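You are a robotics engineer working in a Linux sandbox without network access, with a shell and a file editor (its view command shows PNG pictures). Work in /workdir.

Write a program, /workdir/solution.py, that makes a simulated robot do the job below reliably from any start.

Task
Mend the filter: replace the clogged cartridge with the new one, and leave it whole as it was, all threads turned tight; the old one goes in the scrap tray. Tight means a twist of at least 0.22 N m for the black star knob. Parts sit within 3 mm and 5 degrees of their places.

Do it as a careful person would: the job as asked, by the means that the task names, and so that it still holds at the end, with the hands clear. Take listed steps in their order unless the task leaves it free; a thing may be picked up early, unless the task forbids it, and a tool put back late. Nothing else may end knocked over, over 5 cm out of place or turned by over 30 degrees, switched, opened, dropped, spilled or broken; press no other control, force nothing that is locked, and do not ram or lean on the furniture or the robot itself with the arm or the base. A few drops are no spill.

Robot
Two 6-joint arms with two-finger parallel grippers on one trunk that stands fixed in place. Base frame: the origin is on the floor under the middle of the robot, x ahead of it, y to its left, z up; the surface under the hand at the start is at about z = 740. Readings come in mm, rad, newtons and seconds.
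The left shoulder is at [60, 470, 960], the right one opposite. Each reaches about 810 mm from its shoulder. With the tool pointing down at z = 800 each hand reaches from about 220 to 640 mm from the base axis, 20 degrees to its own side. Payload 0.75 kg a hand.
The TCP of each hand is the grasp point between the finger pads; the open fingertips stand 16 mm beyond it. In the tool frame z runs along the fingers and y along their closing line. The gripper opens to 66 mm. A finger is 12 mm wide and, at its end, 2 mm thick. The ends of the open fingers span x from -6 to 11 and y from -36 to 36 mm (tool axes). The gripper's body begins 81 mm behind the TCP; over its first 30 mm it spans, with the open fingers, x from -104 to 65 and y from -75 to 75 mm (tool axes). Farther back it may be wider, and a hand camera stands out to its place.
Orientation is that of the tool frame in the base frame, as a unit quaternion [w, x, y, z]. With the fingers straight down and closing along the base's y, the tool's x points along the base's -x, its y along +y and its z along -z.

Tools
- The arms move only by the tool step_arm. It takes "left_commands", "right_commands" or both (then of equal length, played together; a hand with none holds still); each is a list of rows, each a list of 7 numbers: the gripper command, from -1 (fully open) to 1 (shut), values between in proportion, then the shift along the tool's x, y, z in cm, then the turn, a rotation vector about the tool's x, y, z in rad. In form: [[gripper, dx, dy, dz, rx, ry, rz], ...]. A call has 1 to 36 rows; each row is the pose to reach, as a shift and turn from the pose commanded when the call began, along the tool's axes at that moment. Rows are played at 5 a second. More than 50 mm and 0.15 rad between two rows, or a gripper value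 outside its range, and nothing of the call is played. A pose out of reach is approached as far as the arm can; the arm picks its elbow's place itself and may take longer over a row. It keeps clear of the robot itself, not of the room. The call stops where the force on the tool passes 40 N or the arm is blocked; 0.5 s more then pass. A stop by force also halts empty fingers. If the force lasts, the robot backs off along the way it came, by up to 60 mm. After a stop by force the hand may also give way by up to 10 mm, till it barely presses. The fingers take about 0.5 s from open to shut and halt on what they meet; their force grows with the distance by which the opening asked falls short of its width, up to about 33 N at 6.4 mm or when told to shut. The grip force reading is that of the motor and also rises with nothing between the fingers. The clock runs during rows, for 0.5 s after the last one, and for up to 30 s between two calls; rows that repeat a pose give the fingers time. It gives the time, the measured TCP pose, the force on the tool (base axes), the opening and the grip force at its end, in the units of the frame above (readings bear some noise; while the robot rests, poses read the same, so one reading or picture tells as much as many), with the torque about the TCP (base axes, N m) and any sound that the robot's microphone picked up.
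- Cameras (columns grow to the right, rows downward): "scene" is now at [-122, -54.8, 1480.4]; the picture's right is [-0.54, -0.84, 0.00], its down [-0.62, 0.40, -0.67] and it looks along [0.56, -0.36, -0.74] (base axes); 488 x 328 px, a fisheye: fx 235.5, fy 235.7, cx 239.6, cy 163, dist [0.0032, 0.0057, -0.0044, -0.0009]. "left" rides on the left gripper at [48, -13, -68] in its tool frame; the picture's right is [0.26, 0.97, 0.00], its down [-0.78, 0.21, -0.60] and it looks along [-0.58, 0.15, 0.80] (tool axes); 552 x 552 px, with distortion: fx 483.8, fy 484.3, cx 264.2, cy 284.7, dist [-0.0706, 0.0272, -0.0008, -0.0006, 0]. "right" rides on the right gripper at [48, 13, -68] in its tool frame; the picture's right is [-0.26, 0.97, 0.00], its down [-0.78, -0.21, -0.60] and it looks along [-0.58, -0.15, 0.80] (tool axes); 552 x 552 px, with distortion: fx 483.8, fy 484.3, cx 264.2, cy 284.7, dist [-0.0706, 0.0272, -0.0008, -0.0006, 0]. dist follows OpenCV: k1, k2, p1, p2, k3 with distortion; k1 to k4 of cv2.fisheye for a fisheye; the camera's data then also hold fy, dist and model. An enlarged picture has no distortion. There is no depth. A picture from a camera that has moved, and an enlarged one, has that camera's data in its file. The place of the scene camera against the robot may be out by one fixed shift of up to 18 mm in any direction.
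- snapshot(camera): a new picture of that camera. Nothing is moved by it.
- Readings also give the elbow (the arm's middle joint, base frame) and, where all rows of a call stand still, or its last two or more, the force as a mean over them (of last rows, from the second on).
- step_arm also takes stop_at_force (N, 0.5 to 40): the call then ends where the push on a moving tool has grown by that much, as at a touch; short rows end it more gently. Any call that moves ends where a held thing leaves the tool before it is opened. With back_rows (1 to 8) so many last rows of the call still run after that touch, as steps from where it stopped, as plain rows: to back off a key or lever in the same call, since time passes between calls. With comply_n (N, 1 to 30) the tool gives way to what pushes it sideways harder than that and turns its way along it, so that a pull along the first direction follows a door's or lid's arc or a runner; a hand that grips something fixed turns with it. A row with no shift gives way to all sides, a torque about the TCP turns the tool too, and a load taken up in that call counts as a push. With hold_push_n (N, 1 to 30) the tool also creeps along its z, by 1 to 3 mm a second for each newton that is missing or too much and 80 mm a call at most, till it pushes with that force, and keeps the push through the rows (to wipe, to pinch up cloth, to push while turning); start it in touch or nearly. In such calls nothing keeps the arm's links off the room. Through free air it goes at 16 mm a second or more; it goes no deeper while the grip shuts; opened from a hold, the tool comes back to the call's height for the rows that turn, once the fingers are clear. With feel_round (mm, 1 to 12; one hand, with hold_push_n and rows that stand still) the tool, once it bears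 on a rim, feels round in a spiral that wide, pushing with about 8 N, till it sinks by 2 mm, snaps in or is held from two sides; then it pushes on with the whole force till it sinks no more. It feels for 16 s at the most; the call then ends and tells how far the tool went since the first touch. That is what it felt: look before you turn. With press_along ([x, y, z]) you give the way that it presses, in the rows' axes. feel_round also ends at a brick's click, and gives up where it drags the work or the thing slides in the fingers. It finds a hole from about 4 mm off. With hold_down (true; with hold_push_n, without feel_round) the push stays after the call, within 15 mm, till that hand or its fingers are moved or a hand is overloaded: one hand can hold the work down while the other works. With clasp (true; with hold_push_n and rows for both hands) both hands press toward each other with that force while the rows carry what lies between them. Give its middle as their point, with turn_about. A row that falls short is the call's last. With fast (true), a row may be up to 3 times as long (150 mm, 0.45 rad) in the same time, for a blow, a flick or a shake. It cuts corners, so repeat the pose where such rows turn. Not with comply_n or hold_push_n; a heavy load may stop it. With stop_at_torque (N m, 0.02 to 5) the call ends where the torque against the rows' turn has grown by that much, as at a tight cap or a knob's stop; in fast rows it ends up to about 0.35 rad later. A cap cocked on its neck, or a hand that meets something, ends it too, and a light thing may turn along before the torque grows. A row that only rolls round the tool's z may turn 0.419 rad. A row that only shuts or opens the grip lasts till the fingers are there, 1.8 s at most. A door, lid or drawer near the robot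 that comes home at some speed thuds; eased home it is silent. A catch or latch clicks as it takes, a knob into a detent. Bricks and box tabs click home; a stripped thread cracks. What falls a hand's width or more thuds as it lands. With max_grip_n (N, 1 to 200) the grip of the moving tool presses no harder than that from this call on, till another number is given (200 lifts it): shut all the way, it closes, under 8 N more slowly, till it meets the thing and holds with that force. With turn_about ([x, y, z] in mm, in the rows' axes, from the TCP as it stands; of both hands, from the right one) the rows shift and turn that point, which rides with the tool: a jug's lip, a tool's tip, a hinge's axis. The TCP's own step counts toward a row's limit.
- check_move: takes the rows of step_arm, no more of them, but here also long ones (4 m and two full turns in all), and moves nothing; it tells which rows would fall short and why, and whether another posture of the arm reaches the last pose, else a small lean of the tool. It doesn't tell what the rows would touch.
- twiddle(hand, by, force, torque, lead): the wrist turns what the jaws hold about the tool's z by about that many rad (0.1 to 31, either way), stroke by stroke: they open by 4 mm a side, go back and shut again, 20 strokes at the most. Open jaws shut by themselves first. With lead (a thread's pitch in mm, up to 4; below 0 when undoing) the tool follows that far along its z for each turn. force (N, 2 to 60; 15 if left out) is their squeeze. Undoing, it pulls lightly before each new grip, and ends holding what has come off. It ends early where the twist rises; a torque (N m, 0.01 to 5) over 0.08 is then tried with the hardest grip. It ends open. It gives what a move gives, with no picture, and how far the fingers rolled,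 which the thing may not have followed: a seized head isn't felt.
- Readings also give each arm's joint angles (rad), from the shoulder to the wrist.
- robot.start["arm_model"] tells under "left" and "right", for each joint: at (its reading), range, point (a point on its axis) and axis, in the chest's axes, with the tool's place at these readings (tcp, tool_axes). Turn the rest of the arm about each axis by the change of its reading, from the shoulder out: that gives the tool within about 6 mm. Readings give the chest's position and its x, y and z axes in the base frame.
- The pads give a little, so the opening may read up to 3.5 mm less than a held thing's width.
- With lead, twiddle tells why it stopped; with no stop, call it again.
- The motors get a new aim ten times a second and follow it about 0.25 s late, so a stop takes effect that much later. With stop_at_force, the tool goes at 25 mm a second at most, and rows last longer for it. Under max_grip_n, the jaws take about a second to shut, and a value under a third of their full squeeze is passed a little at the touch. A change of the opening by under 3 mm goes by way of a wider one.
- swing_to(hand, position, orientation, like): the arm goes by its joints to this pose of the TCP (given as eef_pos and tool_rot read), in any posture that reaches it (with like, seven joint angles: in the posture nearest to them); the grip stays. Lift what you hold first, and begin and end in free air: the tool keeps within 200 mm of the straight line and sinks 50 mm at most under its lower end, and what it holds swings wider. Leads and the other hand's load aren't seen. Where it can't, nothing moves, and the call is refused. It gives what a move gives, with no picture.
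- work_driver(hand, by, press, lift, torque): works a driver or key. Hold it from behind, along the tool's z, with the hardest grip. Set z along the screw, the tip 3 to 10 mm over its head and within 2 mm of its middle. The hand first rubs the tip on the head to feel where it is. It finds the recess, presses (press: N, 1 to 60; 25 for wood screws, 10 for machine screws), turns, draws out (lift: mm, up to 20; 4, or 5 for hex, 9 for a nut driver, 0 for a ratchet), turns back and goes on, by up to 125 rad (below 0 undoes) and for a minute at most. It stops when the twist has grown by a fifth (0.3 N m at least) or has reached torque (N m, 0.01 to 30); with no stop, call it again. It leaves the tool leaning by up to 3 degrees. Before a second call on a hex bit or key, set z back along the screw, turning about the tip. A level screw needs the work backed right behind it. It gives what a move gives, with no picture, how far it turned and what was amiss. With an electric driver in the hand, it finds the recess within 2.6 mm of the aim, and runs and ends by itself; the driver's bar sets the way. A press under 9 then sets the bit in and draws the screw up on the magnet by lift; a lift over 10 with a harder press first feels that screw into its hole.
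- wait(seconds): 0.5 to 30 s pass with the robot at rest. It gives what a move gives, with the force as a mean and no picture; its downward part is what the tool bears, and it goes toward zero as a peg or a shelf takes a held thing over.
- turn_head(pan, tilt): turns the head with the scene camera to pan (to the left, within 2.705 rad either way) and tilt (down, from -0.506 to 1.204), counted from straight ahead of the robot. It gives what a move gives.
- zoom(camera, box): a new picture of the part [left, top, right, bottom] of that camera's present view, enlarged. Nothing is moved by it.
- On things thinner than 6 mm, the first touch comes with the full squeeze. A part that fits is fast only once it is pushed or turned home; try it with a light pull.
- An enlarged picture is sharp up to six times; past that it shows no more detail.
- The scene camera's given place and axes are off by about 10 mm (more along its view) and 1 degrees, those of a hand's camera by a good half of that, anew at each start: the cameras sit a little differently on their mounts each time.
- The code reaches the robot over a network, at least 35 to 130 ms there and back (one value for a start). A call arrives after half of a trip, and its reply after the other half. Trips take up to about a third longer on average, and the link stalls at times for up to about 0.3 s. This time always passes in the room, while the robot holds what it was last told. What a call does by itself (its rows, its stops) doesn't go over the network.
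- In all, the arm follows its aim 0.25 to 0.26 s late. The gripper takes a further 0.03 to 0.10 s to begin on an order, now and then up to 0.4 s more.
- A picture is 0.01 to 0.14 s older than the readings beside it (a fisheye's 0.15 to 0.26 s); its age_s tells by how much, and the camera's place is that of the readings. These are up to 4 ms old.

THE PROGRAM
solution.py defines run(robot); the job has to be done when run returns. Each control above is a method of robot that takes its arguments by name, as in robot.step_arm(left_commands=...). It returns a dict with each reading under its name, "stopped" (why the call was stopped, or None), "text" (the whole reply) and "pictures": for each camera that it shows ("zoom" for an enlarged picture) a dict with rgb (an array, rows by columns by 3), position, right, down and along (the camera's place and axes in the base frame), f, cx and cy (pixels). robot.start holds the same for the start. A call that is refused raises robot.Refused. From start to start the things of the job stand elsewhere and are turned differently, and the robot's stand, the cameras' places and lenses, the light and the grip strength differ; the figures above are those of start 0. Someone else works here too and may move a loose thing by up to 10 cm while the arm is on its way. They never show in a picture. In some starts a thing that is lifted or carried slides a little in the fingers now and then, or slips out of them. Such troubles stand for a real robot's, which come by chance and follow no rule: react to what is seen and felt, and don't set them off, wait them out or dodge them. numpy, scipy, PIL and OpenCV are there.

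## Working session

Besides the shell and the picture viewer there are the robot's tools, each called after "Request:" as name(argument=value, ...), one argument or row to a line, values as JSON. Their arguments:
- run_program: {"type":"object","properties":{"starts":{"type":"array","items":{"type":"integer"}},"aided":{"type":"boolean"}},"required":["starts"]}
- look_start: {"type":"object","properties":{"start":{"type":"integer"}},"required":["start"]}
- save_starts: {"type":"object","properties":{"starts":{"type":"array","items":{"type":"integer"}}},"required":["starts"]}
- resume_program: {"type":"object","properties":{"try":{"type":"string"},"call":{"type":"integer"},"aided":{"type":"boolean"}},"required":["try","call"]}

Start 0 reads:
clock: 0.0
left_eef_pos: [284.3, 57.5, 1068.7]
left_tool_rot: [-0.003, 0.001, 1.0, 0.005]
left_ft_force: [0.7, -0.9, 0.5]
left_wrist_torque: [0.0, 0.0, -0.02]
left_width: 66.0
left_gripper_force: 0.0
left_joint angles: [1.072, 0.426, 0.0, 0.942, 0.002, 1.785, 1.07]
left_elbow: [145.0, 313.1, 1208.9]
right_eef_pos: [313.5, -164.7, 1083.8]
right_tool_rot: [-0.004, 0.0, 1.0, -0.004]
right_ft_force: [0.1, 0.0, 0.0]
right_wrist_torque: [0.01, 0.01, 0.04]
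right_width: 66.0
right_gripper_force: 0.2
right_joint angles: [0.878, 0.14, 0.0, 1.314, 0.0, 1.698, 0.876]
right_elbow: [123.8, -391.8, 1249.1]
chest position: [-0.1, -0.1, 960.0]
chest axes: [[1.0, 0.0, 0.0], [0.0, 1.0, 0.0], [0.0, 0.0, 1.0]]
head pan, tilt: [-0.572, 0.836]
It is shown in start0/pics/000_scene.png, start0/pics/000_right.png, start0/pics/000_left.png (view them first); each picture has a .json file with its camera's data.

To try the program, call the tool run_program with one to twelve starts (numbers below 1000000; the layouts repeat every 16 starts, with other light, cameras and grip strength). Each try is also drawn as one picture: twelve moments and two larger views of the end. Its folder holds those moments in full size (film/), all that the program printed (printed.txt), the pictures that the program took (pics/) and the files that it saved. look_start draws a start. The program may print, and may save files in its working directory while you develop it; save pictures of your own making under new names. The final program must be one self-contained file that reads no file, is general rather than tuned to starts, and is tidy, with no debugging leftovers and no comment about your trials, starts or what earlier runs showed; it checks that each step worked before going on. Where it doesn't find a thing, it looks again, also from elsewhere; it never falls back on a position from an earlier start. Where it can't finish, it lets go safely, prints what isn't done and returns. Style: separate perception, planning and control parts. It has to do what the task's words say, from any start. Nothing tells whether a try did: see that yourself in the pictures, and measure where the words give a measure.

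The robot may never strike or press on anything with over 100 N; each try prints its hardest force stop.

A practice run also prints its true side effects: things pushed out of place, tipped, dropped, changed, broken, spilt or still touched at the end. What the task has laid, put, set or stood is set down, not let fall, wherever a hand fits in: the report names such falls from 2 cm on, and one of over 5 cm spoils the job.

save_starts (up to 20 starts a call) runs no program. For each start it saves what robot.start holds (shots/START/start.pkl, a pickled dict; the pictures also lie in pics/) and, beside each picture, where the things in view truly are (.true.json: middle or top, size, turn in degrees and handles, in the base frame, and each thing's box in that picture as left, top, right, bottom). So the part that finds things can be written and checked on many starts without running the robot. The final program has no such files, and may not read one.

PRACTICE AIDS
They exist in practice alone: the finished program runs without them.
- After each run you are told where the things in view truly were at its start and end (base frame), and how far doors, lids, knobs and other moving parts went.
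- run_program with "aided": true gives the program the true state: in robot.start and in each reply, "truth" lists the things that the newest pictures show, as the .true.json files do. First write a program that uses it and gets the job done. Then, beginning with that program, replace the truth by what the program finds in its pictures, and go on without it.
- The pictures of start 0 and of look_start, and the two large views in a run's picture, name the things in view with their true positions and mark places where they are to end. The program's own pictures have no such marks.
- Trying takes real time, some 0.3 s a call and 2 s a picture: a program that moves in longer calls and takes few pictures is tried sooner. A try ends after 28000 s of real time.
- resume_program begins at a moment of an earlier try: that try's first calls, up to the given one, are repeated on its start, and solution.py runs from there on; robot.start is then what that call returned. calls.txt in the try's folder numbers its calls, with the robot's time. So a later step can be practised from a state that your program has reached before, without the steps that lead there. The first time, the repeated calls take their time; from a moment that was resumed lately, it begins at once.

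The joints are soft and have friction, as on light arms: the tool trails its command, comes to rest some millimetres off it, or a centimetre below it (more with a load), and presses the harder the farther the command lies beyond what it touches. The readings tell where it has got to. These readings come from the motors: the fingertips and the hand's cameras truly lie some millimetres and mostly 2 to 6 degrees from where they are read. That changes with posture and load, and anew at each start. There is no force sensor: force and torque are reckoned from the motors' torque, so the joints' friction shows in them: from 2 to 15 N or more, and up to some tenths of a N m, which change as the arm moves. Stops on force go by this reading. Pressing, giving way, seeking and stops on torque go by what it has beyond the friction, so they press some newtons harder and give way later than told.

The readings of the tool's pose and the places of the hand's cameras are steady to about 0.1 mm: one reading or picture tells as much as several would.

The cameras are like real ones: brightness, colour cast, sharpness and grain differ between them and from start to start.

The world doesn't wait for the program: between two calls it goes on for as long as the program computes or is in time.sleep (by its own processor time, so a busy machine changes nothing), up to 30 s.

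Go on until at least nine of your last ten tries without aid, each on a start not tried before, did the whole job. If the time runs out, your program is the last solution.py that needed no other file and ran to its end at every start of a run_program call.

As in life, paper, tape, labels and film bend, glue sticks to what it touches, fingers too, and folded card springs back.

```bash
cd /workdir; ls -laR . | head -50; for f in start0/pics/*.json; do echo $f; cat $f; echo; done; nproc; free -g; python3 -V; pip list 2>/dev/null
```

```text
.:
total 16
drwxr-xr-x  4 agent agent 4096 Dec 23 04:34 .
drwxr-xr-x 22 root  root  4096 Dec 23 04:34 ..
drwxr-xr-x  2 agent agent 4096 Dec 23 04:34 pics
drwxr-xr-x  3 agent agent 4096 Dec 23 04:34 start0

./pics:
total 8
drwxr-xr-x 2 agent agent 4096 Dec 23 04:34 .
drwxr-xr-x 4 agent agent 4096 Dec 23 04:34 ..

./start0:
total 12
drwxr-xr-x 3 agent agent 4096 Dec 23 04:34 .
drwxr-xr-x 4 agent agent 4096 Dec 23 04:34 ..
drwxr-xr-x 2 agent agent 4096 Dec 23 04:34 pics

./start0/pics:
total 1048
drwxr-xr-x 2 agent agent   4096 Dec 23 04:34 .
drwxr-xr-x 3 agent agent   4096 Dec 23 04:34 ..
-rw-r--r-- 1 agent agent    274 Jan  1  1970 000_left.json
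-rw-r--r-- 1 agent agent 410657 Jan  1  1970 000_left.png
-rw-r--r-- 1 agent agent    279 Jan  1  1970 000_right.json
-rw-r--r-- 1 agent agent 408662 Jan  1  1970 000_right.png
-rw-r--r-- 1 agent agent    275 Jan  1  1970 000_scene.json
-rw-r--r-- 1 agent agent 228681 Jan  1  1970 000_scene.png
start0/pics/000_left.json
{"position": [237.7, 44.3, 1137.3], "right": [-0.2537, 0.9672, 0.0127], "down": [0.7799, 0.1968, 0.5942], "along": [0.5721, 0.1607, -0.8043], "f": 483.8, "cx": 264.2, "cy": 284.7, "fy": 484.3, "dist": [-0.0706, 0.0272, -0.0008, -0.0006, 0], "model": "radial", "age_s": 0.12}
start0/pics/000_right.json
{"position": [266.9, -151.9, 1151.8], "right": [0.2564, 0.9666, -0.0091], "down": [0.7792, -0.2011, 0.5936], "along": [0.5719, -0.1593, -0.8047], "f": 483.8, "cx": 264.2, "cy": 284.7, "fy": 484.3, "dist": [-0.0706, 0.0272, -0.0008, -0.0006, 0], "model": "radial", "age_s": 0.123}
start0/pics/000_scene.json
{"position": [-122.0, -54.8, 1480.4], "right": [-0.5418, -0.8405, 0.0], "down": [-0.6233, 0.4018, -0.6708], "along": [0.5638, -0.3635, -0.7416], "f": 235.5, "cx": 239.6, "cy": 163.0, "fy": 235.7, "dist": [0.0032, 0.0057, -0.0044, -0.0009], "model": "fisheye", "age_s": 0.189}
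2
               total        used        free      shared  buff/cache   available
Mem:               3           0           3           0           0           3
Swap:              0           0           0
Python 3.13.15
```

View /workdir/start0/pics/000_scene.png

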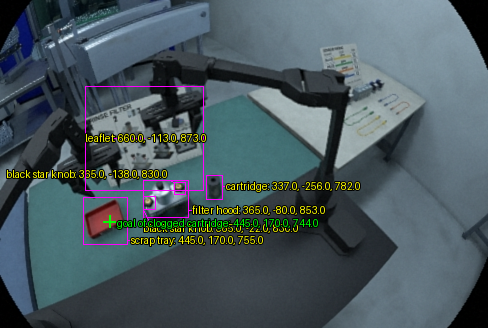

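View /workdir/start0/pics/000_right.png

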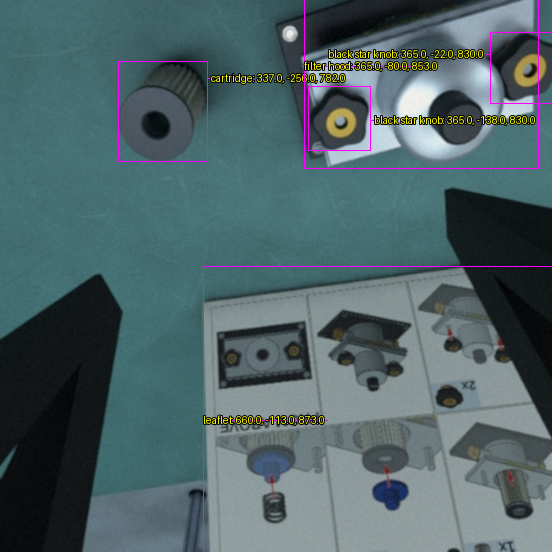

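View /workdir/start0/pics/000_left.png

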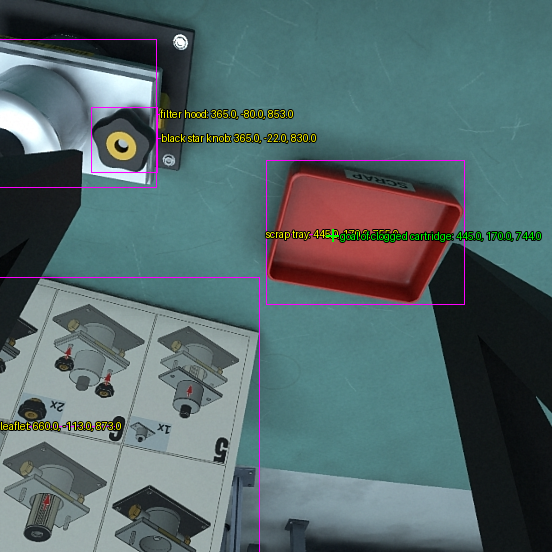

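Request:
save_starts(
  starts=[0,1,2,3,4,5,6,7,8,9,10,11,12,13,14,15],
)

```text
shots/0: start.pkl, pics/000_scene.true.json, pics/000_right.true.json, pics/000_left.true.json
shots/1: start.pkl, pics/000_scene.true.json, pics/000_right.true.json, pics/000_left.true.json
shots/2: start.pkl, pics/000_scene.true.json, pics/000_right.true.json, pics/000_left.true.json
shots/3: start.pkl, pics/000_scene.true.json, pics/000_right.true.json, pics/000_left.true.json
shots/4: start.pkl, pics/000_scene.true.json, pics/000_right.true.json, pics/000_left.true.json
shots/5: start.pkl, pics/000_scene.true.json, pics/000_right.true.json, pics/000_left.true.json
shots/6: start.pkl, pics/000_scene.true.json, pics/000_right.true.json, pics/000_left.true.json
shots/7: start.pkl, pics/000_scene.true.json, pics/000_right.true.json, pics/000_left.true.json
shots/8: start.pkl, pics/000_scene.true.json, pics/000_right.true.json, pics/000_left.true.json
shots/9: start.pkl, pics/000_scene.true.json, pics/000_right.true.json, pics/000_left.true.json
shots/10: start.pkl, pics/000_scene.true.json, pics/000_right.true.json, pics/000_left.true.json
shots/11: start.pkl, pics/000_scene.true.json, pics/000_right.true.json, pics/000_left.true.json
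shots/12: start.pkl, pics/000_scene.true.json, pics/000_right.true.json, pics/000_left.true.json
shots/13: start.pkl, pics/000_scene.true.json, pics/000_right.true.json, pics/000_left.true.json
shots/14: start.pkl, pics/000_scene.true.json, pics/000_right.true.json, pics/000_left.true.json
shots/15: start.pkl, pics/000_scene.true.json, pics/000_right.true.json, pics/000_left.true.json
```

```bash
cd /workdir; ls -R shots/0; cat shots/0/pics/000_scene.true.json; echo; python3 -c "
import pickle,pprint
d=pickle.load(open('shots/0/start.pkl','rb'))
for k,v in d.items():
    if k=='pictures':
        for c,p in v.items(): print(c,{a:(b if a!='rgb' else b.shape) for a,b in p.items()})
    else: print(k, v)
"; python3 -c "import cv2,scipy,numpy,PIL;print(cv2.__version__,scipy.__version__,numpy.__version__,PIL.__version__)"; python3 -c "import matplotlib"; which gcc g++
```

```text
shots/0:
pics
start.pkl

shots/0/pics:
000_left.json
000_left.png
000_left.true.json
000_right.json
000_right.png
000_right.true.json
000_scene.json
000_scene.png
000_scene.true.json
{"time_s": 0.0, "things": [{"name": "cartridge", "centre": [337.0, -256.0, 782.0], "size": [50.0, 50.0, 85.0], "yaw": -34.0, "tilt": 0, "foot_top_z": [740.0, 825.0], "box": [206, 175, 222, 199]}, {"name": "filter hood", "centre": [365.0, -80.0, 853.0], "size": [142.0, 72.0, 86.0], "yaw": -90.0, "tilt": 0, "foot_top_z": [810.0, 896.0], "box": [143, 180, 188, 217]}, {"name": "black star knob", "centre": [365.0, -22.0, 830.0], "size": [38.0, 37.0, 23.0], "yaw": -90.0, "tilt": 0, "foot_top_z": [818.0, 841.0], "box": [143, 196, 155, 209]}, {"name": "black star knob", "centre": [365.0, -138.0, 830.0], "size": [38.0, 37.0, 23.0], "yaw": -90.0, "tilt": 0, "foot_top_z": [818.0, 841.0], "box": [174, 182, 185, 194]}, {"name": "scrap",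 "top": [445.0, 170.0, 744.0], "size": [144.0, 104.0], "yaw": -90.0}, {"name": "scrap tray", "centre": [445.0, 170.0, 755.0], "size": [150.0, 110.0, 30.0], "yaw": -90.0, "tilt": 0, "foot_top_z": [740.0, 770.0], "box": [83, 197, 127, 244]}, {"name": "leaflet", "centre": [660.0, -113.0, 873.0], "size": [420.0, 193.0, 265.0], "yaw": -97.0, "tilt": 0, "foot_top_z": [740.0, 1005.0], "box": [85, 86, 203, 190]}]}
stopped None
text clock: 0.0
left_eef_pos: [284.3, 57.5, 1068.7]
left_tool_rot: [-0.003, 0.001, 1.0, 0.005]
left_ft_force: [0.7, -0.9, 0.5]
left_wrist_torque: [0.0, 0.0, -0.02]
left_width: 66.0
left_gripper_force: 0.0
left_joint angles: [1.072, 0.426, 0.0, 0.942, 0.002, 1.785, 1.07]
left_elbow: [145.0, 313.1, 1208.9]
right_eef_pos: [313.5, -164.7, 1083.8]
right_tool_rot: [-0.004, 0.0, 1.0, -0.004]
right_ft_force: [0.1, 0.0, 0.0]
right_wrist_torque: [0.01, 0.01, 0.04]
right_width: 66.0
right_gripper_force: 0.2
right_joint angles: [0.878, 0.14, 0.0, 1.314, 0.0, 1.698, 0.876]
right_elbow: [123.8, -391.8, 1249.1]
chest position: [-0.1, -0.1, 960.0]
chest axes: [[1.0, 0.0, 0.0], [0.0, 1.0, 0.0], [0.0, 0.0, 1.0]]
head pan, tilt: [-0.572, 0.836]
clock 0.0
left_eef_pos [284.3, 57.5, 1068.7]
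left_tool_rot [-0.003, 0.001, 1.0, 0.005]
left_ft_force [0.7, -0.9, 0.5]
left_wrist_torque [0.0, 0.0, -0.02]
left_width 66.0
left_gripper_force 0.0
left_joint angles [1.072, 0.426, 0.0, 0.942, 0.002, 1.785, 1.07]
left_elbow [145.0, 313.1, 1208.9]
right_eef_pos [313.5, -164.7, 1083.8]
right_tool_rot [-0.004, 0.0, 1.0, -0.004]
right_ft_force [0.1, 0.0, 0.0]
right_wrist_torque [0.01, 0.01, 0.04]
right_width 66.0
right_gripper_force 0.2
right_joint angles [0.878, 0.14, 0.0, 1.314, 0.0, 1.698, 0.876]
right_elbow [123.8, -391.8, 1249.1]
chest position [-0.1, -0.1, 960.0]
chest axes [[1.0, 0.0, 0.0], [0.0, 1.0, 0.0], [0.0, 0.0, 1.0]]
head pan, tilt [-0.572, 0.836]
scene {'position': array([-122. ,  -54.8, 1480.4]), 'right': array([-0.5418, -0.8405,  0.    ]), 'down': array([-0.6233,  0.4018, -0.6708]), 'along': array([ 0.5638, -0.3635, -0.7416]), 'f': 235.5, 'cx': 239.6, 'cy': 163.0, 'fy': 235.7, 'dist': array([ 0.0032,  0.0057, -0.0044, -0.0009]), 'model': 'fisheye', 'age_s': 0.189, 'rgb': (328, 488, 3)}
right {'position': array([ 266.9, -151.9, 1151.8]), 'right': array([ 0.2564,  0.9666, -0.0091]), 'down': array([ 0.7792, -0.2011,  0.5936]), 'along': array([ 0.5719, -0.1593, -0.8047]), 'f': 483.8, 'cx': 264.2, 'cy': 284.7, 'fy': 484.3, 'dist': array([-0.0706,  0.0272, -0.0008, -0.0006,  0.    ]), 'model': 'radial', 'age_s': 0.123, 'rgb': (552, 552, 3)}
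left {'position': array([ 237.7,   44.3, 1137.3]), 'right': array([-0.2537,  0.9672,  0.0127]), 'down': array([0.7799, 0.1968, 0.5942]), 'along': array([ 0.5721,  0.1607, -0.8043]), 'f': 483.8, 'cx': 264.2, 'cy': 284.7, 'fy': 484.3, 'dist': array([-0.0706,  0.0272, -0.0008, -0.0006,  0.    ]), 'model': 'radial', 'age_s': 0.12, 'rgb': (552, 552, 3)}
arm_model {'left': {'at': [1.0725, 0.42621, 0.0, 0.94335, 0.00105, 1.7853, 1.07041], 'range': [[-3.05433, 3.05433], [-1.81514, 1.22173], [0.0, 0.0], [0.03491, 3.10669], [-3.05433, 3.05433], [-1.8326, 2.19911], [-3.05433, 3.05433]], 'point': [[60.0, 470.0, -48.1], [60.0, 470.0, 0.0], [60.0, 470.0, 0.0], [145.2, 313.4, 248.6], [238.9, 141.3, 288.5], [285.7, 55.3, 308.5], [284.9, 56.4, 203.8]], 'axis': [[0.0, 0.0, -1.0], [0.8784, 0.478, 0.0], [0.0, 0.0, 0.0], [0.8784, 0.478, 0.0], [-0.4683, 0.8606, -0.2], [0.8785, 0.4778, -0.001], [0.0071, -0.0111, 0.9999]], 'slides': [False, False, False, False, False, False, False], 'tcp': [284.3, 57.5, 108.8], 'tool_axes': [[-1.0, 0.0014, 0.0064], [0.0015, 0.9999, 0.0111], [-0.0063, 0.0111, -0.9999]]}, 'right': {'at': [0.8779, 0.1405, 0.0, 1.31406, 0.00017, 1.69803, 0.8765], 'range': [[-3.05433, 3.05433], [-1.81514, 1.22173], [0.0, 0.0], [0.03491, 3.10669], [-3.05433, 3.05433], [-1.8326, 2.19911], [-3.05433, 3.05433]], 'point': [[60.0, -470.0, -48.0], [60.0, -470.0, 0.0], [60.0, -470.0, 0.0], [124.5, -392.3, 288.7], [251.4, -239.5, 311.9], [314.8, -163.1, 323.5], [314.1, -163.9, 218.8]], 'axis': [[0.0, 0.0, 1.0], [-0.7693, 0.6388, 0.0], [0.0, 0.0, 0.0], [-0.7693, 0.6388, 0.0], [0.6345, 0.7641, 0.1161], [-0.7694, 0.6388, 0.0002], [-0.007, -0.0082, -0.9999]], 'slides': [False, False, False, False, False, False, False], 'tcp': [313.5, -164.7, 123.8], 'tool_axes': [[-1.0, -0.0005, 0.0062], [-0.0005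, 1.0, -0.0082], [-0.0062, -0.0082, -0.9999]]}}
4.12.0 1.16.1 2.3.5 12.3.0Traceback (most recent call last):
  File "<string>", line 1, in <module>
    import matplotlib
ModuleNotFoundError: No module named 'matplotlib'
which: no gcc in (/usr/local/sbin:/usr/local/bin:/usr/sbin:/usr/bin:/sbin:/bin)
which: no g++ in (/usr/local/sbin:/usr/local/bin:/usr/sbin:/usr/bin:/sbin:/bin)
```

```bash
cd /workdir; mkdir -p tmp; python3 -c "
import cv2,numpy as np
ims=[cv2.imread(f'shots/{i}/pics/000_scene.png') for i in range(16)]
print([i.shape for i in ims])
rows=[np.hstack(ims[r*4:r*4+4]) for r in range(4)]
cv2.imwrite('tmp/scenes.png',np.vstack(rows))
"
python3 -c "
import json
for i in range(16):
    d=json.load(open(f'shots/{i}/pics/000_scene.true.json'))
    print(i)
    for t in (d if isinstance(d,list) else d['things']):
        print('   ',{k:v for k,v in t.items() if k!='box'})
" | cut -c1-220
```

```text
[(328, 488, 3), (328, 488, 3), (328, 488, 3), (328, 488, 3), (328, 488, 3), (328, 488, 3), (328, 488, 3), (328, 488, 3), (328, 488, 3), (328, 488, 3), (328, 488, 3), (328, 488, 3), (328, 488, 3), (328, 488, 3), (328, 488, 3), (328, 488, 3)]
0
    {'name': 'cartridge', 'centre': [337.0, -256.0, 782.0], 'size': [50.0, 50.0, 85.0], 'yaw': -34.0, 'tilt': 0, 'foot_top_z': [740.0, 825.0]}
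    {'name': 'filter hood', 'centre': [365.0, -80.0, 853.0], 'size': [142.0, 72.0, 86.0], 'yaw': -90.0, 'tilt': 0, 'foot_top_z': [810.0, 896.0]}
    {'name': 'black star knob', 'centre': [365.0, -22.0, 830.0], 'size': [38.0, 37.0, 23.0], 'yaw': -90.0, 'tilt': 0, 'foot_top_z': [818.0, 841.0]}
    {'name': 'black star knob', 'centre': [365.0, -138.0, 830.0], 'size': [38.0, 37.0, 23.0], 'yaw': -90.0, 'tilt': 0, 'foot_top_z': [818.0, 841.0]}
    {'name': 'scrap', 'top': [445.0, 170.0, 744.0], 'size': [144.0, 104.0], 'yaw': -90.0}
    {'name': 'scrap tray', 'centre': [445.0, 170.0, 755.0], 'size': [150.0, 110.0, 30.0], 'yaw': -90.0, 'tilt': 0, 'foot_top_z': [740.0, 770.0]}
    {'name': 'leaflet', 'centre': [660.0, -113.0, 873.0], 'size': [420.0, 193.0, 265.0], 'yaw': -97.0, 'tilt': 0, 'foot_top_z': [740.0, 1005.0]}
1
    {'name': 'cartridge', 'centre': [279.0, -174.0, 782.0], 'size': [50.0, 50.0, 85.0], 'yaw': -112.0, 'tilt': 0, 'foot_top_z': [740.0, 825.0]}
    {'name': 'filter hood', 'centre': [315.0, 70.0, 853.0], 'size': [142.0, 72.0, 86.0], 'yaw': -90.0, 'tilt': 0, 'foot_top_z': [810.0, 896.0]}
    {'name': 'black star knob', 'centre': [315.0, 128.0, 830.0], 'size': [38.0, 37.0, 23.0], 'yaw': -90.0, 'tilt': 0, 'foot_top_z': [818.0, 841.0]}
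    {'name': 'black star knob', 'centre': [315.0, 12.0, 830.0], 'size': [38.0, 37.0, 23.0], 'yaw': -90.0, 'tilt': 0, 'foot_top_z': [818.0, 841.0]}
    {'name': 'scrap', 'top': [395.0, 320.0, 744.0], 'size': [144.0, 104.0], 'yaw': -90.0}
    {'name': 'scrap tray', 'centre': [395.0, 320.0, 755.0], 'size': [150.0, 110.0, 30.0], 'yaw': -90.0, 'tilt': 0, 'foot_top_z': [740.0, 770.0]}
    {'name': 'leaflet', 'centre': [587.0, 171.0, 873.0], 'size': [420.0, 193.0, 265.0], 'yaw': -87.0, 'tilt': 0, 'foot_top_z': [740.0, 1005.0]}
2
    {'name': 'cartridge', 'centre': [370.0, -196.0, 782.0], 'size': [50.0, 50.0, 85.0], 'yaw': -43.0, 'tilt': 0, 'foot_top_z': [740.0, 825.0]}
    {'name': 'filter hood', 'centre': [315.0, 20.0, 853.0], 'size': [142.0, 72.0, 86.0], 'yaw': -90.0, 'tilt': 0, 'foot_top_z': [810.0, 896.0]}
    {'name': 'black star knob', 'centre': [315.0, 78.0, 830.0], 'size': [38.0, 37.0, 23.0], 'yaw': -90.0, 'tilt': 0, 'foot_top_z': [818.0, 841.0]}
    {'name': 'black star knob', 'centre': [315.0, -38.0, 830.0], 'size': [38.0, 37.0, 23.0], 'yaw': -90.0, 'tilt': 0, 'foot_top_z': [818.0, 841.0]}
    {'name': 'scrap', 'top': [395.0, 270.0, 744.0], 'size': [144.0, 104.0], 'yaw': -90.0}
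    {'name': 'scrap tray', 'centre': [395.0, 270.0, 755.0], 'size': [150.0, 110.0, 30.0], 'yaw': -90.0, 'tilt': 0, 'foot_top_z': [740.0, 770.0]}
    {'name': 'leaflet', 'centre': [650.0, 29.0, 873.0], 'size': [420.0, 193.0, 265.0], 'yaw': -96.0, 'tilt': 0, 'foot_top_z': [740.0, 1005.0]}
3
    {'name': 'cartridge', 'centre': [406.0, -196.0, 782.0], 'size': [50.0, 50.0, 85.0], 'yaw': -116.0, 'tilt': 0, 'foot_top_z': [740.0, 825.0]}
    {'name': 'filter hood', 'centre': [415.0, 70.0, 853.0], 'size': [142.0, 72.0, 86.0], 'yaw': -90.0, 'tilt': 0, 'foot_top_z': [810.0, 896.0]}
    {'name': 'black star knob', 'centre': [415.0, 128.0, 830.0], 'size': [38.0, 37.0, 23.0], 'yaw': -90.0, 'tilt': 0, 'foot_top_z': [818.0, 841.0]}
    {'name': 'black star knob', 'centre': [415.0, 12.0, 830.0], 'size': [38.0, 37.0, 23.0], 'yaw': -90.0, 'tilt': 0, 'foot_top_z': [818.0, 841.0]}
    {'name': 'scrap', 'top': [495.0, 320.0, 744.0], 'size': [144.0, 104.0], 'yaw': -90.0}
4
    {'name': 'cartridge', 'centre': [341.0, -156.0, 782.0], 'size': [50.0, 50.0, 85.0], 'yaw': 16.0, 'tilt': 0, 'foot_top_z': [740.0, 825.0]}
    {'name': 'filter hood', 'centre': [465.0, -80.0, 853.0], 'size': [142.0, 72.0, 86.0], 'yaw': -90.0, 'tilt': 0, 'foot_top_z': [810.0, 896.0]}
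    {'name': 'black star knob', 'centre': [465.0, -22.0, 830.0], 'size': [38.0, 37.0, 23.0], 'yaw': -90.0, 'tilt': 0, 'foot_top_z': [818.0, 841.0]}
    {'name': 'black star knob', 'centre': [465.0, -138.0, 830.0], 'size': [38.0, 37.0, 23.0], 'yaw': -90.0, 'tilt': 0, 'foot_top_z': [818.0, 841.0]}
    {'name': 'scrap', 'top': [545.0, 170.0, 744.0], 'size': [144.0, 104.0], 'yaw': -90.0}
    {'name': 'scrap tray', 'centre': [545.0, 170.0, 755.0], 'size': [150.0, 110.0, 30.0], 'yaw': -90.0, 'tilt': 0, 'foot_top_z': [740.0, 770.0]}
5
    {'name': 'cartridge', 'centre': [385.0, -191.0, 782.0], 'size': [50.0, 50.0, 85.0], 'yaw': -130.0, 'tilt': 0, 'foot_top_z': [740.0, 825.0]}
    {'name': 'filter hood', 'centre': [315.0, 70.0, 853.0], 'size': [142.0, 72.0, 86.0], 'yaw': -90.0, 'tilt': 0, 'foot_top_z': [810.0, 896.0]}
    {'name': 'black star knob', 'centre': [315.0, 128.0, 830.0], 'size': [38.0, 37.0, 23.0], 'yaw': -90.0, 'tilt': 0, 'foot_top_z': [818.0, 841.0]}
    {'name': 'black star knob', 'centre': [315.0, 12.0, 830.0], 'size': [38.0, 37.0, 23.0], 'yaw': -90.0, 'tilt': 0, 'foot_top_z': [818.0, 841.0]}
    {'name': 'scrap', 'top': [395.0, 320.0, 744.0], 'size': [144.0, 104.0], 'yaw': -90.0}
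    {'name': 'scrap tray', 'centre': [395.0, 320.0, 755.0], 'size': [150.0, 110.0, 30.0], 'yaw': -90.0, 'tilt': 0, 'foot_top_z': [740.0, 770.0]}
    {'name': 'leaflet', 'centre': [638.0, -32.0, 873.0], 'size': [420.0, 193.0, 265.0], 'yaw': -103.0, 'tilt': 0, 'foot_top_z': [740.0, 1005.0]}
6
    {'name': 'cartridge', 'centre': [302.0, -198.0, 782.0], 'size': [50.0, 50.0, 85.0], 'yaw': 92.0, 'tilt': 0, 'foot_top_z': [740.0, 825.0]}
    {'name': 'filter hood', 'centre': [415.0, -30.0, 853.0], 'size': [142.0, 72.0, 86.0], 'yaw': -90.0, 'tilt': 0, 'foot_top_z': [810.0, 896.0]}
    {'name': 'black star knob', 'centre': [415.0, 28.0, 830.0], 'size': [38.0, 37.0, 23.0], 'yaw': -90.0, 'tilt': 0, 'foot_top_z': [818.0, 841.0]}
    {'name': 'black star knob', 'centre': [415.0, -88.0, 830.0], 'size': [38.0, 37.0, 23.0], 'yaw': -90.0, 'tilt': 0, 'foot_top_z': [818.0, 841.0]}
    {'name': 'scrap', 'top': [495.0, 220.0, 744.0], 'size': [144.0, 104.0], 'yaw': -90.0}
    {'name': 'scrap tray', 'centre': [495.0, 220.0, 755.0], 'size': [150.0, 110.0, 30.0], 'yaw': -90.0, 'tilt': 0, 'foot_top_z': [740.0, 770.0]}
    {'name': 'leaflet', 'centre': [619.0, -136.0, 873.0], 'size': [420.0, 193.0, 265.0], 'yaw': -81.0, 'tilt': 0, 'foot_top_z': [740.0, 1005.0]}
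7
    {'name': 'cartridge', 'centre': [295.0, -124.0, 782.0], 'size': [50.0, 50.0, 85.0], 'yaw': 76.0, 'tilt': 0, 'foot_top_z': [740.0, 825.0]}
    {'name': 'filter hood', 'centre': [415.0, 70.0, 853.0], 'size': [142.0, 72.0, 86.0], 'yaw': -90.0, 'tilt': 0, 'foot_top_z': [810.0, 896.0]}
    {'name': 'black star knob', 'centre': [415.0, 128.0, 830.0], 'size': [38.0, 37.0, 23.0], 'yaw': -90.0, 'tilt': 0, 'foot_top_z': [818.0, 841.0]}
    {'name': 'black star knob', 'centre': [415.0, 12.0, 830.0], 'size': [38.0, 37.0, 23.0], 'yaw': -90.0, 'tilt': 0, 'foot_top_z': [818.0, 841.0]}
    {'name': 'scrap', 'top': [495.0, 320.0, 744.0], 'size': [144.0, 104.0], 'yaw': -90.0}
    {'name': 'scrap tray', 'centre': [495.0, 320.0, 755.0], 'size': [150.0, 110.0, 30.0], 'yaw': -90.0, 'tilt': 0, 'foot_top_z': [740.0, 770.0]}
    {'name': 'leaflet', 'centre': [718.0, -5.0, 873.0], 'size': [420.0, 193.0, 265.0], 'yaw': -86.0, 'tilt': 0, 'foot_top_z': [740.0, 1005.0]}
8
    {'name': 'cartridge', 'centre': [473.0, -265.0, 782.0], 'size': [50.0, 50.0, 85.0], 'yaw': -90.0, 'tilt': 0, 'foot_top_z': [740.0, 825.0]}
    {'name': 'filter hood', 'centre': [415.0, 70.0, 853.0], 'size': [142.0, 72.0, 86.0], 'yaw': -90.0, 'tilt': 0, 'foot_top_z': [810.0, 896.0]}
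    {'name': 'black star knob', 'centre': [415.0, 128.0, 830.0], 'size': [38.0, 37.0, 23.0], 'yaw': -90.0, 'tilt': 0, 'foot_top_z': [818.0, 841.0]}
    {'name': 'black star knob', 'centre': [415.0, 12.0, 830.0], 'size': [38.0, 37.0, 23.0], 'yaw': -90.0, 'tilt': 0, 'foot_top_z': [818.0, 841.0]}
    {'name': 'scrap', 'top': [495.0, 320.0, 744.0], 'size': [144.0, 104.0], 'yaw': -90.0}
    {'name': 'scrap tray', 'centre': [495.0, 320.0, 755.0], 'size': [150.0, 110.0, 30.0], 'yaw': -90.0, 'tilt': 0, 'foot_top_z': [740.0, 770.0]}
9
    {'name': 'cartridge', 'centre': [418.0, -181.0, 782.0], 'size': [50.0, 50.0, 85.0], 'yaw': -9.0, 'tilt': 0, 'foot_top_z': [740.0, 825.0]}
    {'name': 'filter hood', 'centre': [365.0, -30.0, 853.0], 'size': [142.0, 72.0, 86.0], 'yaw': -90.0, 'tilt': 0, 'foot_top_z': [810.0, 896.0]}
    {'name': 'black star knob', 'centre': [365.0, 28.0, 830.0], 'size': [38.0, 37.0, 23.0], 'yaw': -90.0, 'tilt': 0, 'foot_top_z': [818.0, 841.0]}
    {'name': 'black star knob', 'centre': [365.0, -88.0, 830.0], 'size': [38.0, 37.0, 23.0], 'yaw': -90.0, 'tilt': 0, 'foot_top_z': [818.0, 841.0]}
    {'name': 'scrap', 'top': [445.0, 220.0, 744.0], 'size': [144.0, 104.0], 'yaw': -90.0}
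    {'name': 'scrap tray', 'centre': [445.0, 220.0, 755.0], 'size': [150.0, 110.0, 30.0], 'yaw': -90.0, 'tilt': 0, 'foot_top_z': [740.0, 770.0]}
    {'name': 'leaflet', 'centre': [723.0, -34.0, 873.0], 'size': [420.0, 193.0, 265.0], 'yaw': -90.0, 'tilt': 0, 'foot_top_z': [740.0, 1005.0]}
10
    {'name': 'cartridge', 'centre': [513.0, -220.0, 782.0], 'size': [50.0, 50.0, 85.0], 'yaw': -23.0, 'tilt': 0, 'foot_top_z': [740.0, 825.0]}
    {'name': 'filter hood', 'centre': [365.0, -30.0, 853.0], 'size': [142.0, 72.0, 86.0], 'yaw': -90.0, 'tilt': 0, 'foot_top_z': [810.0, 896.0]}
    {'name': 'black star knob', 'centre': [365.0, 28.0, 830.0], 'size': [38.0, 37.0, 23.0], 'yaw': -90.0, 'tilt': 0, 'foot_top_z': [818.0, 841.0]}
    {'name': 'black star knob', 'centre': [365.0, -88.0, 830.0], 'size': [38.0, 37.0, 23.0], 'yaw': -90.0, 'tilt': 0, 'foot_top_z': [818.0, 841.0]}
    {'name': 'scrap', 'top': [445.0, 220.0, 744.0], 'size': [144.0, 104.0], 'yaw': -90.0}
    {'name': 'scrap tray', 'centre': [445.0, 220.0, 755.0], 'size': [150.0, 110.0, 30.0], 'yaw': -90.0, 'tilt': 0, 'foot_top_z': [740.0, 770.0]}
    {'name': 'leaflet', 'centre': [648.0, 107.0, 873.0], 'size': [420.0, 193.0, 265.0], 'yaw': -88.0, 'tilt': 0, 'foot_top_z': [740.0, 1005.0]}
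11
    {'name': 'cartridge', 'centre': [230.0, -213.0, 782.0], 'size': [50.0, 50.0, 85.0], 'yaw': -139.0, 'tilt': 0, 'foot_top_z': [740.0, 825.0]}
    {'name': 'filter hood', 'centre': [315.0, 20.0, 853.0], 'size': [142.0, 72.0, 86.0], 'yaw': -90.0, 'tilt': 0, 'foot_top_z': [810.0, 896.0]}
    {'name': 'black star knob', 'centre': [315.0, 78.0, 830.0], 'size': [38.0, 37.0, 23.0], 'yaw': -90.0, 'tilt': 0, 'foot_top_z': [818.0, 841.0]}
    {'name': 'black star knob', 'centre': [315.0, -38.0, 830.0], 'size': [38.0, 37.0, 23.0], 'yaw': -90.0, 'tilt': 0, 'foot_top_z': [818.0, 841.0]}
    {'name': 'scrap', 'top': [395.0, 270.0, 744.0], 'size': [144.0, 104.0], 'yaw': -90.0}
    {'name': 'scrap tray', 'centre': [395.0, 270.0, 755.0], 'size': [150.0, 110.0, 30.0], 'yaw': -90.0, 'tilt': 0, 'foot_top_z': [740.0, 770.0]}
    {'name': 'leaflet', 'centre': [616.0, 136.0, 873.0], 'size': [420.0, 193.0, 265.0], 'yaw': -88.0, 'tilt': 0, 'foot_top_z': [740.0, 1005.0]}
12
    {'name': 'cartridge', 'centre': [472.0, -285.0, 782.0], 'size': [50.0, 50.0, 85.0], 'yaw': 54.0, 'tilt': 0, 'foot_top_z': [740.0, 825.0]}
    {'name': 'filter hood', 'centre': [365.0, 20.0, 853.0], 'size': [142.0, 72.0, 86.0], 'yaw': -90.0, 'tilt': 0, 'foot_top_z': [810.0, 896.0]}
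    {'name': 'black star knob', 'centre': [365.0, 78.0, 830.0], 'size': [38.0, 37.0, 23.0], 'yaw': -90.0, 'tilt': 0, 'foot_top_z': [818.0, 841.0]}
    {'name': 'black star knob', 'centre': [365.0, -38.0, 830.0], 'size': [38.0, 37.0, 23.0], 'yaw': -90.0, 'tilt': 0, 'foot_top_z': [818.0, 841.0]}
    {'name': 'scrap', 'top': [445.0, 270.0, 744.0], 'size': [144.0, 104.0], 'yaw': -90.0}
    {'name': 'scrap tray', 'centre': [445.0, 270.0, 755.0], 'size': [150.0, 110.0, 30.0], 'yaw': -90.0, 'tilt': 0, 'foot_top_z': [740.0, 770.0]}
    {'name': 'leaflet', 'centre': [692.0, -47.0, 873.0], 'size': [420.0, 193.0, 265.0], 'yaw': -78.0, 'tilt': 0, 'foot_top_z': [740.0, 1005.0]}
13
    {'name': 'cartridge', 'centre': [377.0, -77.0, 782.0], 'size': [50.0, 50.0, 85.0], 'yaw': 141.0, 'tilt': 0, 'foot_top_z': [740.0, 825.0]}
    {'name': 'filter hood', 'centre': [465.0, 70.0, 853.0], 'size': [142.0, 72.0, 86.0], 'yaw': -90.0, 'tilt': 0, 'foot_top_z': [810.0, 896.0]}
    {'name': 'black star knob', 'centre': [465.0, 128.0, 830.0], 'size': [38.0, 37.0, 23.0], 'yaw': -90.0, 'tilt': 0, 'foot_top_z': [818.0, 841.0]}
    {'name': 'black star knob', 'centre': [465.0, 12.0, 830.0], 'size': [38.0, 37.0, 23.0], 'yaw': -90.0, 'tilt': 0, 'foot_top_z': [818.0, 841.0]}
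    {'name': 'scrap', 'top': [545.0, 320.0, 744.0], 'size': [144.0, 104.0], 'yaw': -90.0}
14
    {'name': 'cartridge', 'centre': [361.0, -263.0, 782.0], 'size': [50.0, 50.0, 85.0], 'yaw': -127.0, 'tilt': 0, 'foot_top_z': [740.0, 825.0]}
    {'name': 'filter hood', 'centre': [315.0, 20.0, 853.0], 'size': [142.0, 72.0, 86.0], 'yaw': -90.0, 'tilt': 0, 'foot_top_z': [810.0, 896.0]}
    {'name': 'black star knob', 'centre': [315.0, 78.0, 830.0], 'size': [38.0, 37.0, 23.0], 'yaw': -90.0, 'tilt': 0, 'foot_top_z': [818.0, 841.0]}
    {'name': 'black star knob', 'centre': [315.0, -38.0, 830.0], 'size': [38.0, 37.0, 23.0], 'yaw': -90.0, 'tilt': 0, 'foot_top_z': [818.0, 841.0]}
    {'name': 'scrap', 'top': [395.0, 270.0, 744.0], 'size': [144.0, 104.0], 'yaw': -90.0}
    {'name': 'scrap tray', 'centre': [395.0, 270.0, 755.0], 'size': [150.0, 110.0, 30.0], 'yaw': -90.0, 'tilt': 0, 'foot_top_z': [740.0, 770.0]}
    {'name': 'leaflet', 'centre': [595.0, -100.0, 873.0], 'size': [420.0, 193.0, 265.0], 'yaw': -69.0, 'tilt': 0, 'foot_top_z': [740.0, 1005.0]}
15
    {'name': 'cartridge', 'centre': [460.0, 11.0, 782.0], 'size': [50.0, 50.0, 85.0], 'yaw': 63.0, 'tilt': 0, 'foot_top_z': [740.0, 825.0]}
    {'name': 'filter hood', 'centre': [315.0, 20.0, 853.0], 'size': [142.0, 72.0, 86.0], 'yaw': -90.0, 'tilt': 0, 'foot_top_z': [810.0, 896.0]}
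    {'name': 'black star knob', 'centre': [315.0, 78.0, 830.0], 'size': [38.0, 37.0, 23.0], 'yaw': -90.0, 'tilt': 0, 'foot_top_z': [818.0, 841.0]}
    {'name': 'black star knob', 'centre': [315.0, -38.0, 830.0], 'size': [38.0, 37.0, 23.0], 'yaw': -90.0, 'tilt': 0, 'foot_top_z': [818.0, 841.0]}
    {'name': 'scrap', 'top': [395.0, 270.0, 744.0], 'size': [144.0, 104.0], 'yaw': -90.0}
    {'name': 'scrap tray', 'centre': [395.0, 270.0, 755.0], 'size': [150.0, 110.0, 30.0], 'yaw': -90.0, 'tilt': 0, 'foot_top_z': [740.0, 770.0]}
    {'name': 'leaflet', 'centre': [659.0, -32.0, 873.0], 'size': [420.0, 193.0, 265.0], 'yaw': -88.0, 'tilt': 0, 'foot_top_z': [740.0, 1005.0]}
```

View /workdir/tmp/scenes.png

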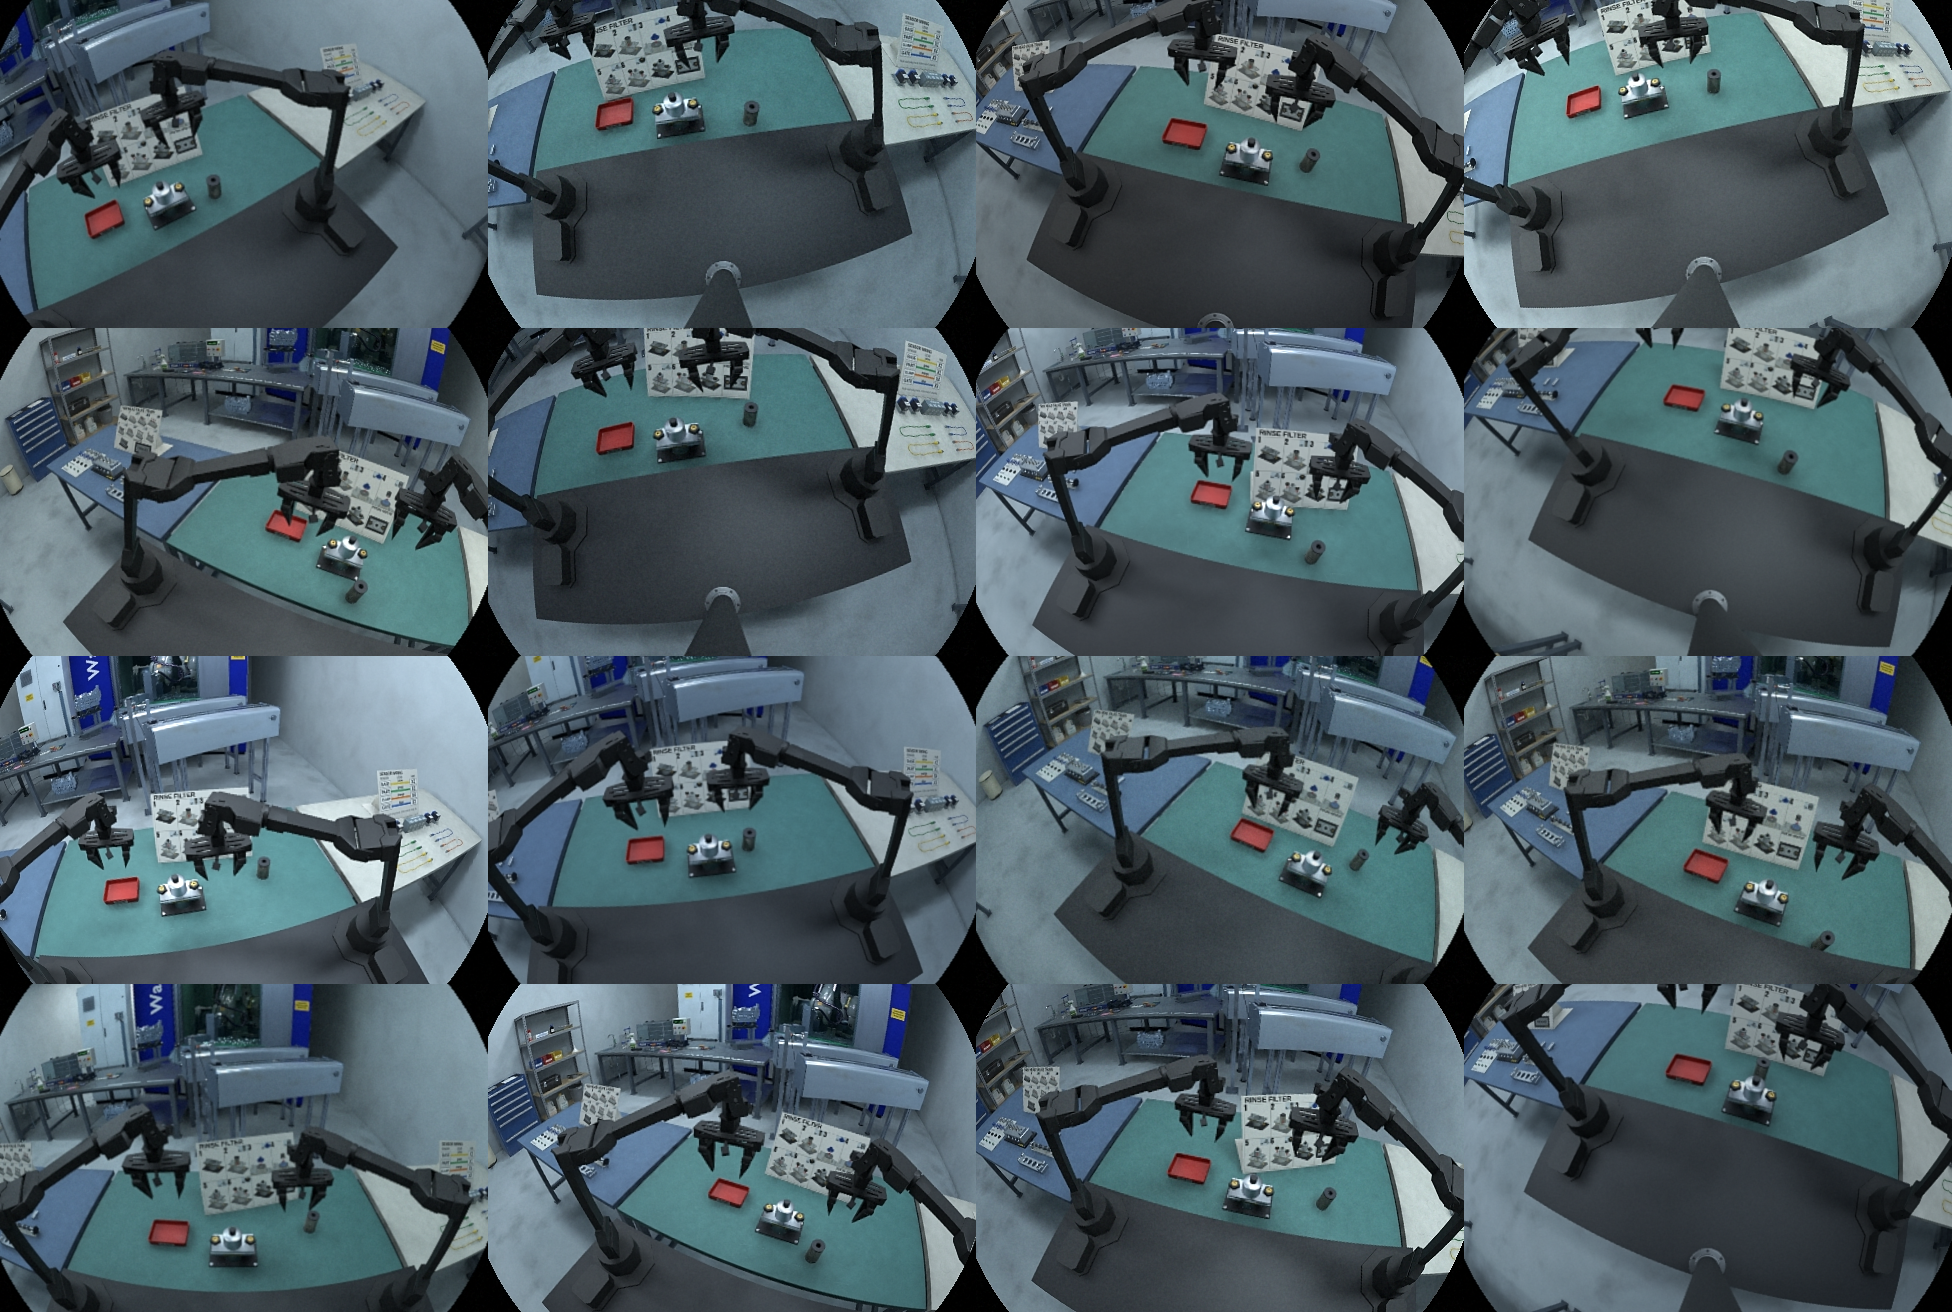

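```bash
cd /workdir; cat > solution.py <<'EOF'
import numpy as np, cv2, pickle
from scipy.spatial.transform import Rotation as Rot

def R_of(q): return Rot.from_quat([q[1],q[2],q[3],q[0]]).as_matrix()
def q_of(R):
    x,y,z,w=Rot.from_matrix(R).as_quat(); return [w,x,y,z]
DOWN=np.diag([-1.,1,-1])
def save(name,p): cv2.imwrite(name+'.png',p['rgb'][:,:,::-1])
def run(robot):
    print([m for m in dir(robot) if not m.startswith('_')])
    def sw(hand,p,R):
        try:
            r=robot.swing_to(hand=hand,position=list(map(float,p)),orientation=q_of(R)); print(r['text'])
        except robot.Refused as e: print('refused',e)
    sw('left',[300,350,1050],DOWN)
    sw('right',[300,-420,1050],DOWN)
    r=robot.turn_head(pan=-0.07,tilt=0.75); print(r['text'], r['pictures'].keys())
    r=robot.snapshot(camera='scene'); print(r['text'])
    save('scene',r['pictures']['scene'])
    r=robot.zoom(camera='scene',box=[180,90,300,210]); print(r['text'],{k:v for k,v in r['pictures']['zoom'].items() if k!='rgb'}, r['pictures']['zoom']['rgb'].shape)
    save('z0',r['pictures']['zoom'])
    # look at the leaflet
    R=Rot.from_euler('y',-20,degrees=True).as_matrix()@DOWN
    sw('right',[400,-130,1020],R)
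    r=robot.snapshot(camera='right'); save('leaf',r['pictures']['right'])
    for i,b in enumerate([[0,0,276,276],[276,0,552,276],[0,276,276,552],[276,276,552,552]]):
        r=robot.zoom(camera='right',box=b); save('leaf%d'%i,r['pictures']['zoom']); print(r['pictures']['zoom']['rgb'].shape)
EOF
```

```text
(no output)
```

Request:
run_program(
  starts=[0],
  aided=true,
)

```text
start 0: the program ran to its end; ended at 7 s after 11 calls; force stops 0; side effects: none; picture: runs/002_start0/film.png
truly, at the start (base frame, mm): cartridge middle [337.0, -256.0, 782.0], turned -34.0 degrees; filter hood middle [365.0, -80.0, 853.0], turned -90.0 degrees; black star knob middle [365.0, -22.0, 830.0], turned -90.0 degrees; black star knob middle [365.0, -138.0, 830.0], turned -90.0 degrees; scrap top [445.0, 170.0, 744.0], turned -90.0 degrees; scrap tray middle [445.0, 170.0, 755.0], turned -90.0 degrees; leaflet middle [660.0, -113.0, 873.0], turned -97.0 degrees
truly, at the end (base frame, mm): cartridge middle [337.0, -256.0, 782.0], turned -34.0 degrees; filter hood middle [365.0, -80.0, 853.0], turned -90.0 degrees; black star knob middle [365.0, -22.0, 830.0], turned -90.0 degrees; black star knob middle [365.0, -138.0, 830.0], turned -90.0 degrees; scrap top [445.0, 170.0, 744.0], turned -90.0 degrees; leaflet middle [660.0, -113.0, 873.0], turned -97.0 degrees; scrap tray middle [445.0, 170.0, 755.0], turned -90.0 degrees
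force: [2.7, -1.6, 0.5]
left_wrist_torque: [0.07, 0.11, 0.04]
left_width: 66.0
left_gripper_force: 0.1
left_joint angles: [0.464, -0.272, 0.0, 1.916, 0.002, 1.529, 0.461]
left_elbow: [39.0, 479.9, 1264.9]
right_eef_pos: [301.6, -417.9, 1044.7]
right_tool_rot: [-0.013, -0.002, 1.0, -0.002]
right_ft_force: [3.4, -0.3, 2.0]
right_wrist_torque: [0.03, 0.09, 0.0]
right_width: 66.0
right_gripper_force: 0.0
right_joint angles: [0.211, -0.349, 0.0, 1.981, 0.002, 1.538, 0.206]
right_elbow: [14.1, -480.1, 1262.0]
chest position: [-0.1, -0.1, 960.0]
chest axes: [[1.0, -0.0001, 0.0], [0.0001, 1.0, 0.0], [0.0, 0.0, 1.0]]
head pan, tilt: [-0.572, 0.836]
clock: 4.9
left_eef_pos: [301.2, 349.0, 1043.2]
left_tool_rot: [-0.013, 0.001, 1.0, 0.006]
left_ft_force: [2.5, -1.9, 1.0]
left_wrist_torque: [0.06, 0.1, 0.01]
left_width: 66.0
left_gripper_force: 0.0
left_joint angles: [0.464, -0.272, 0.0, 1.916, 0.002, 1.527, 0.461]
left_elbow: [39.0, 479.9, 1264.9]
right_eef_pos: [301.2, -418.7, 1043.9]
right_tool_rot: [-0.013, -0.002, 1.0, -0.002]
right_ft_force: [2.4, 1.7, 1.8]
right_wrist_torque: [0.0, 0.08, -0.04]
right_width: 66.0
right_gripper_force: 0.1
right_joint angles: [0.209, -0.351, 0.0, 1.984, 0.002, 1.538, 0.206]
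right_elbow: [14.1, -480.1, 1262.0]
chest position: [-0.1, -0.1, 960.0]
chest axes: [[1.0, 0.0, 0.0], [0.0, 1.0, 0.0], [0.0, 0.0, 1.0]]
head pan, tilt: [-0.072, 0.752] dict_keys([])
taken
3.85 times; it has an f, cx and cy of its own {'position': array([-100.3,   -7.5, 1489.1]), 'right': array([-0.0706, -0.9975,  0.    ]), 'down': array([-0.6816,  0.0482, -0.7301]), 'along': array([ 0.7283, -0.0515, -0.6833]), 'f': 906.5, 'cx': 242.3, 'cy': 298.4, 'age_s': 0.189} (488, 488, 3)
clock: 6.7
left_eef_pos: [301.0, 349.2, 1043.0]
left_tool_rot: [-0.013, 0.001, 1.0, 0.006]
left_ft_force: [2.4, -2.0, 0.5]
left_wrist_torque: [0.06, 0.09, 0.01]
left_width: 66.0
left_gripper_force: 0.0
left_joint angles: [0.464, -0.274, 0.0, 1.918, 0.002, 1.527, 0.461]
left_elbow: [38.9, 481.0, 1265.0]
right_eef_pos: [397.6, -133.7, 1013.3]
right_tool_rot: [0.165, 0.0, 0.986, -0.008]
right_ft_force: [-2.8, -2.2, -1.0]
right_wrist_torque: [-0.04, 0.08, -0.04]
right_width: 66.0
right_gripper_force: 0.1
right_joint angles: [0.894, 0.269, 0.0, 1.407, -0.278, 1.278, 0.948]
right_elbow: [146.1, -363.1, 1232.9]
chest position: [-0.1, -0.1, 960.0]
chest axes: [[1.0, 0.0, 0.0], [0.0, 1.0, 0.0], [0.0, 0.0, 1.0]]
head pan, tilt: [-0.07, 0.752]
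(552, 552, 3)
(552, 552, 3)
(552, 552, 3)
(552, 552, 3)
```

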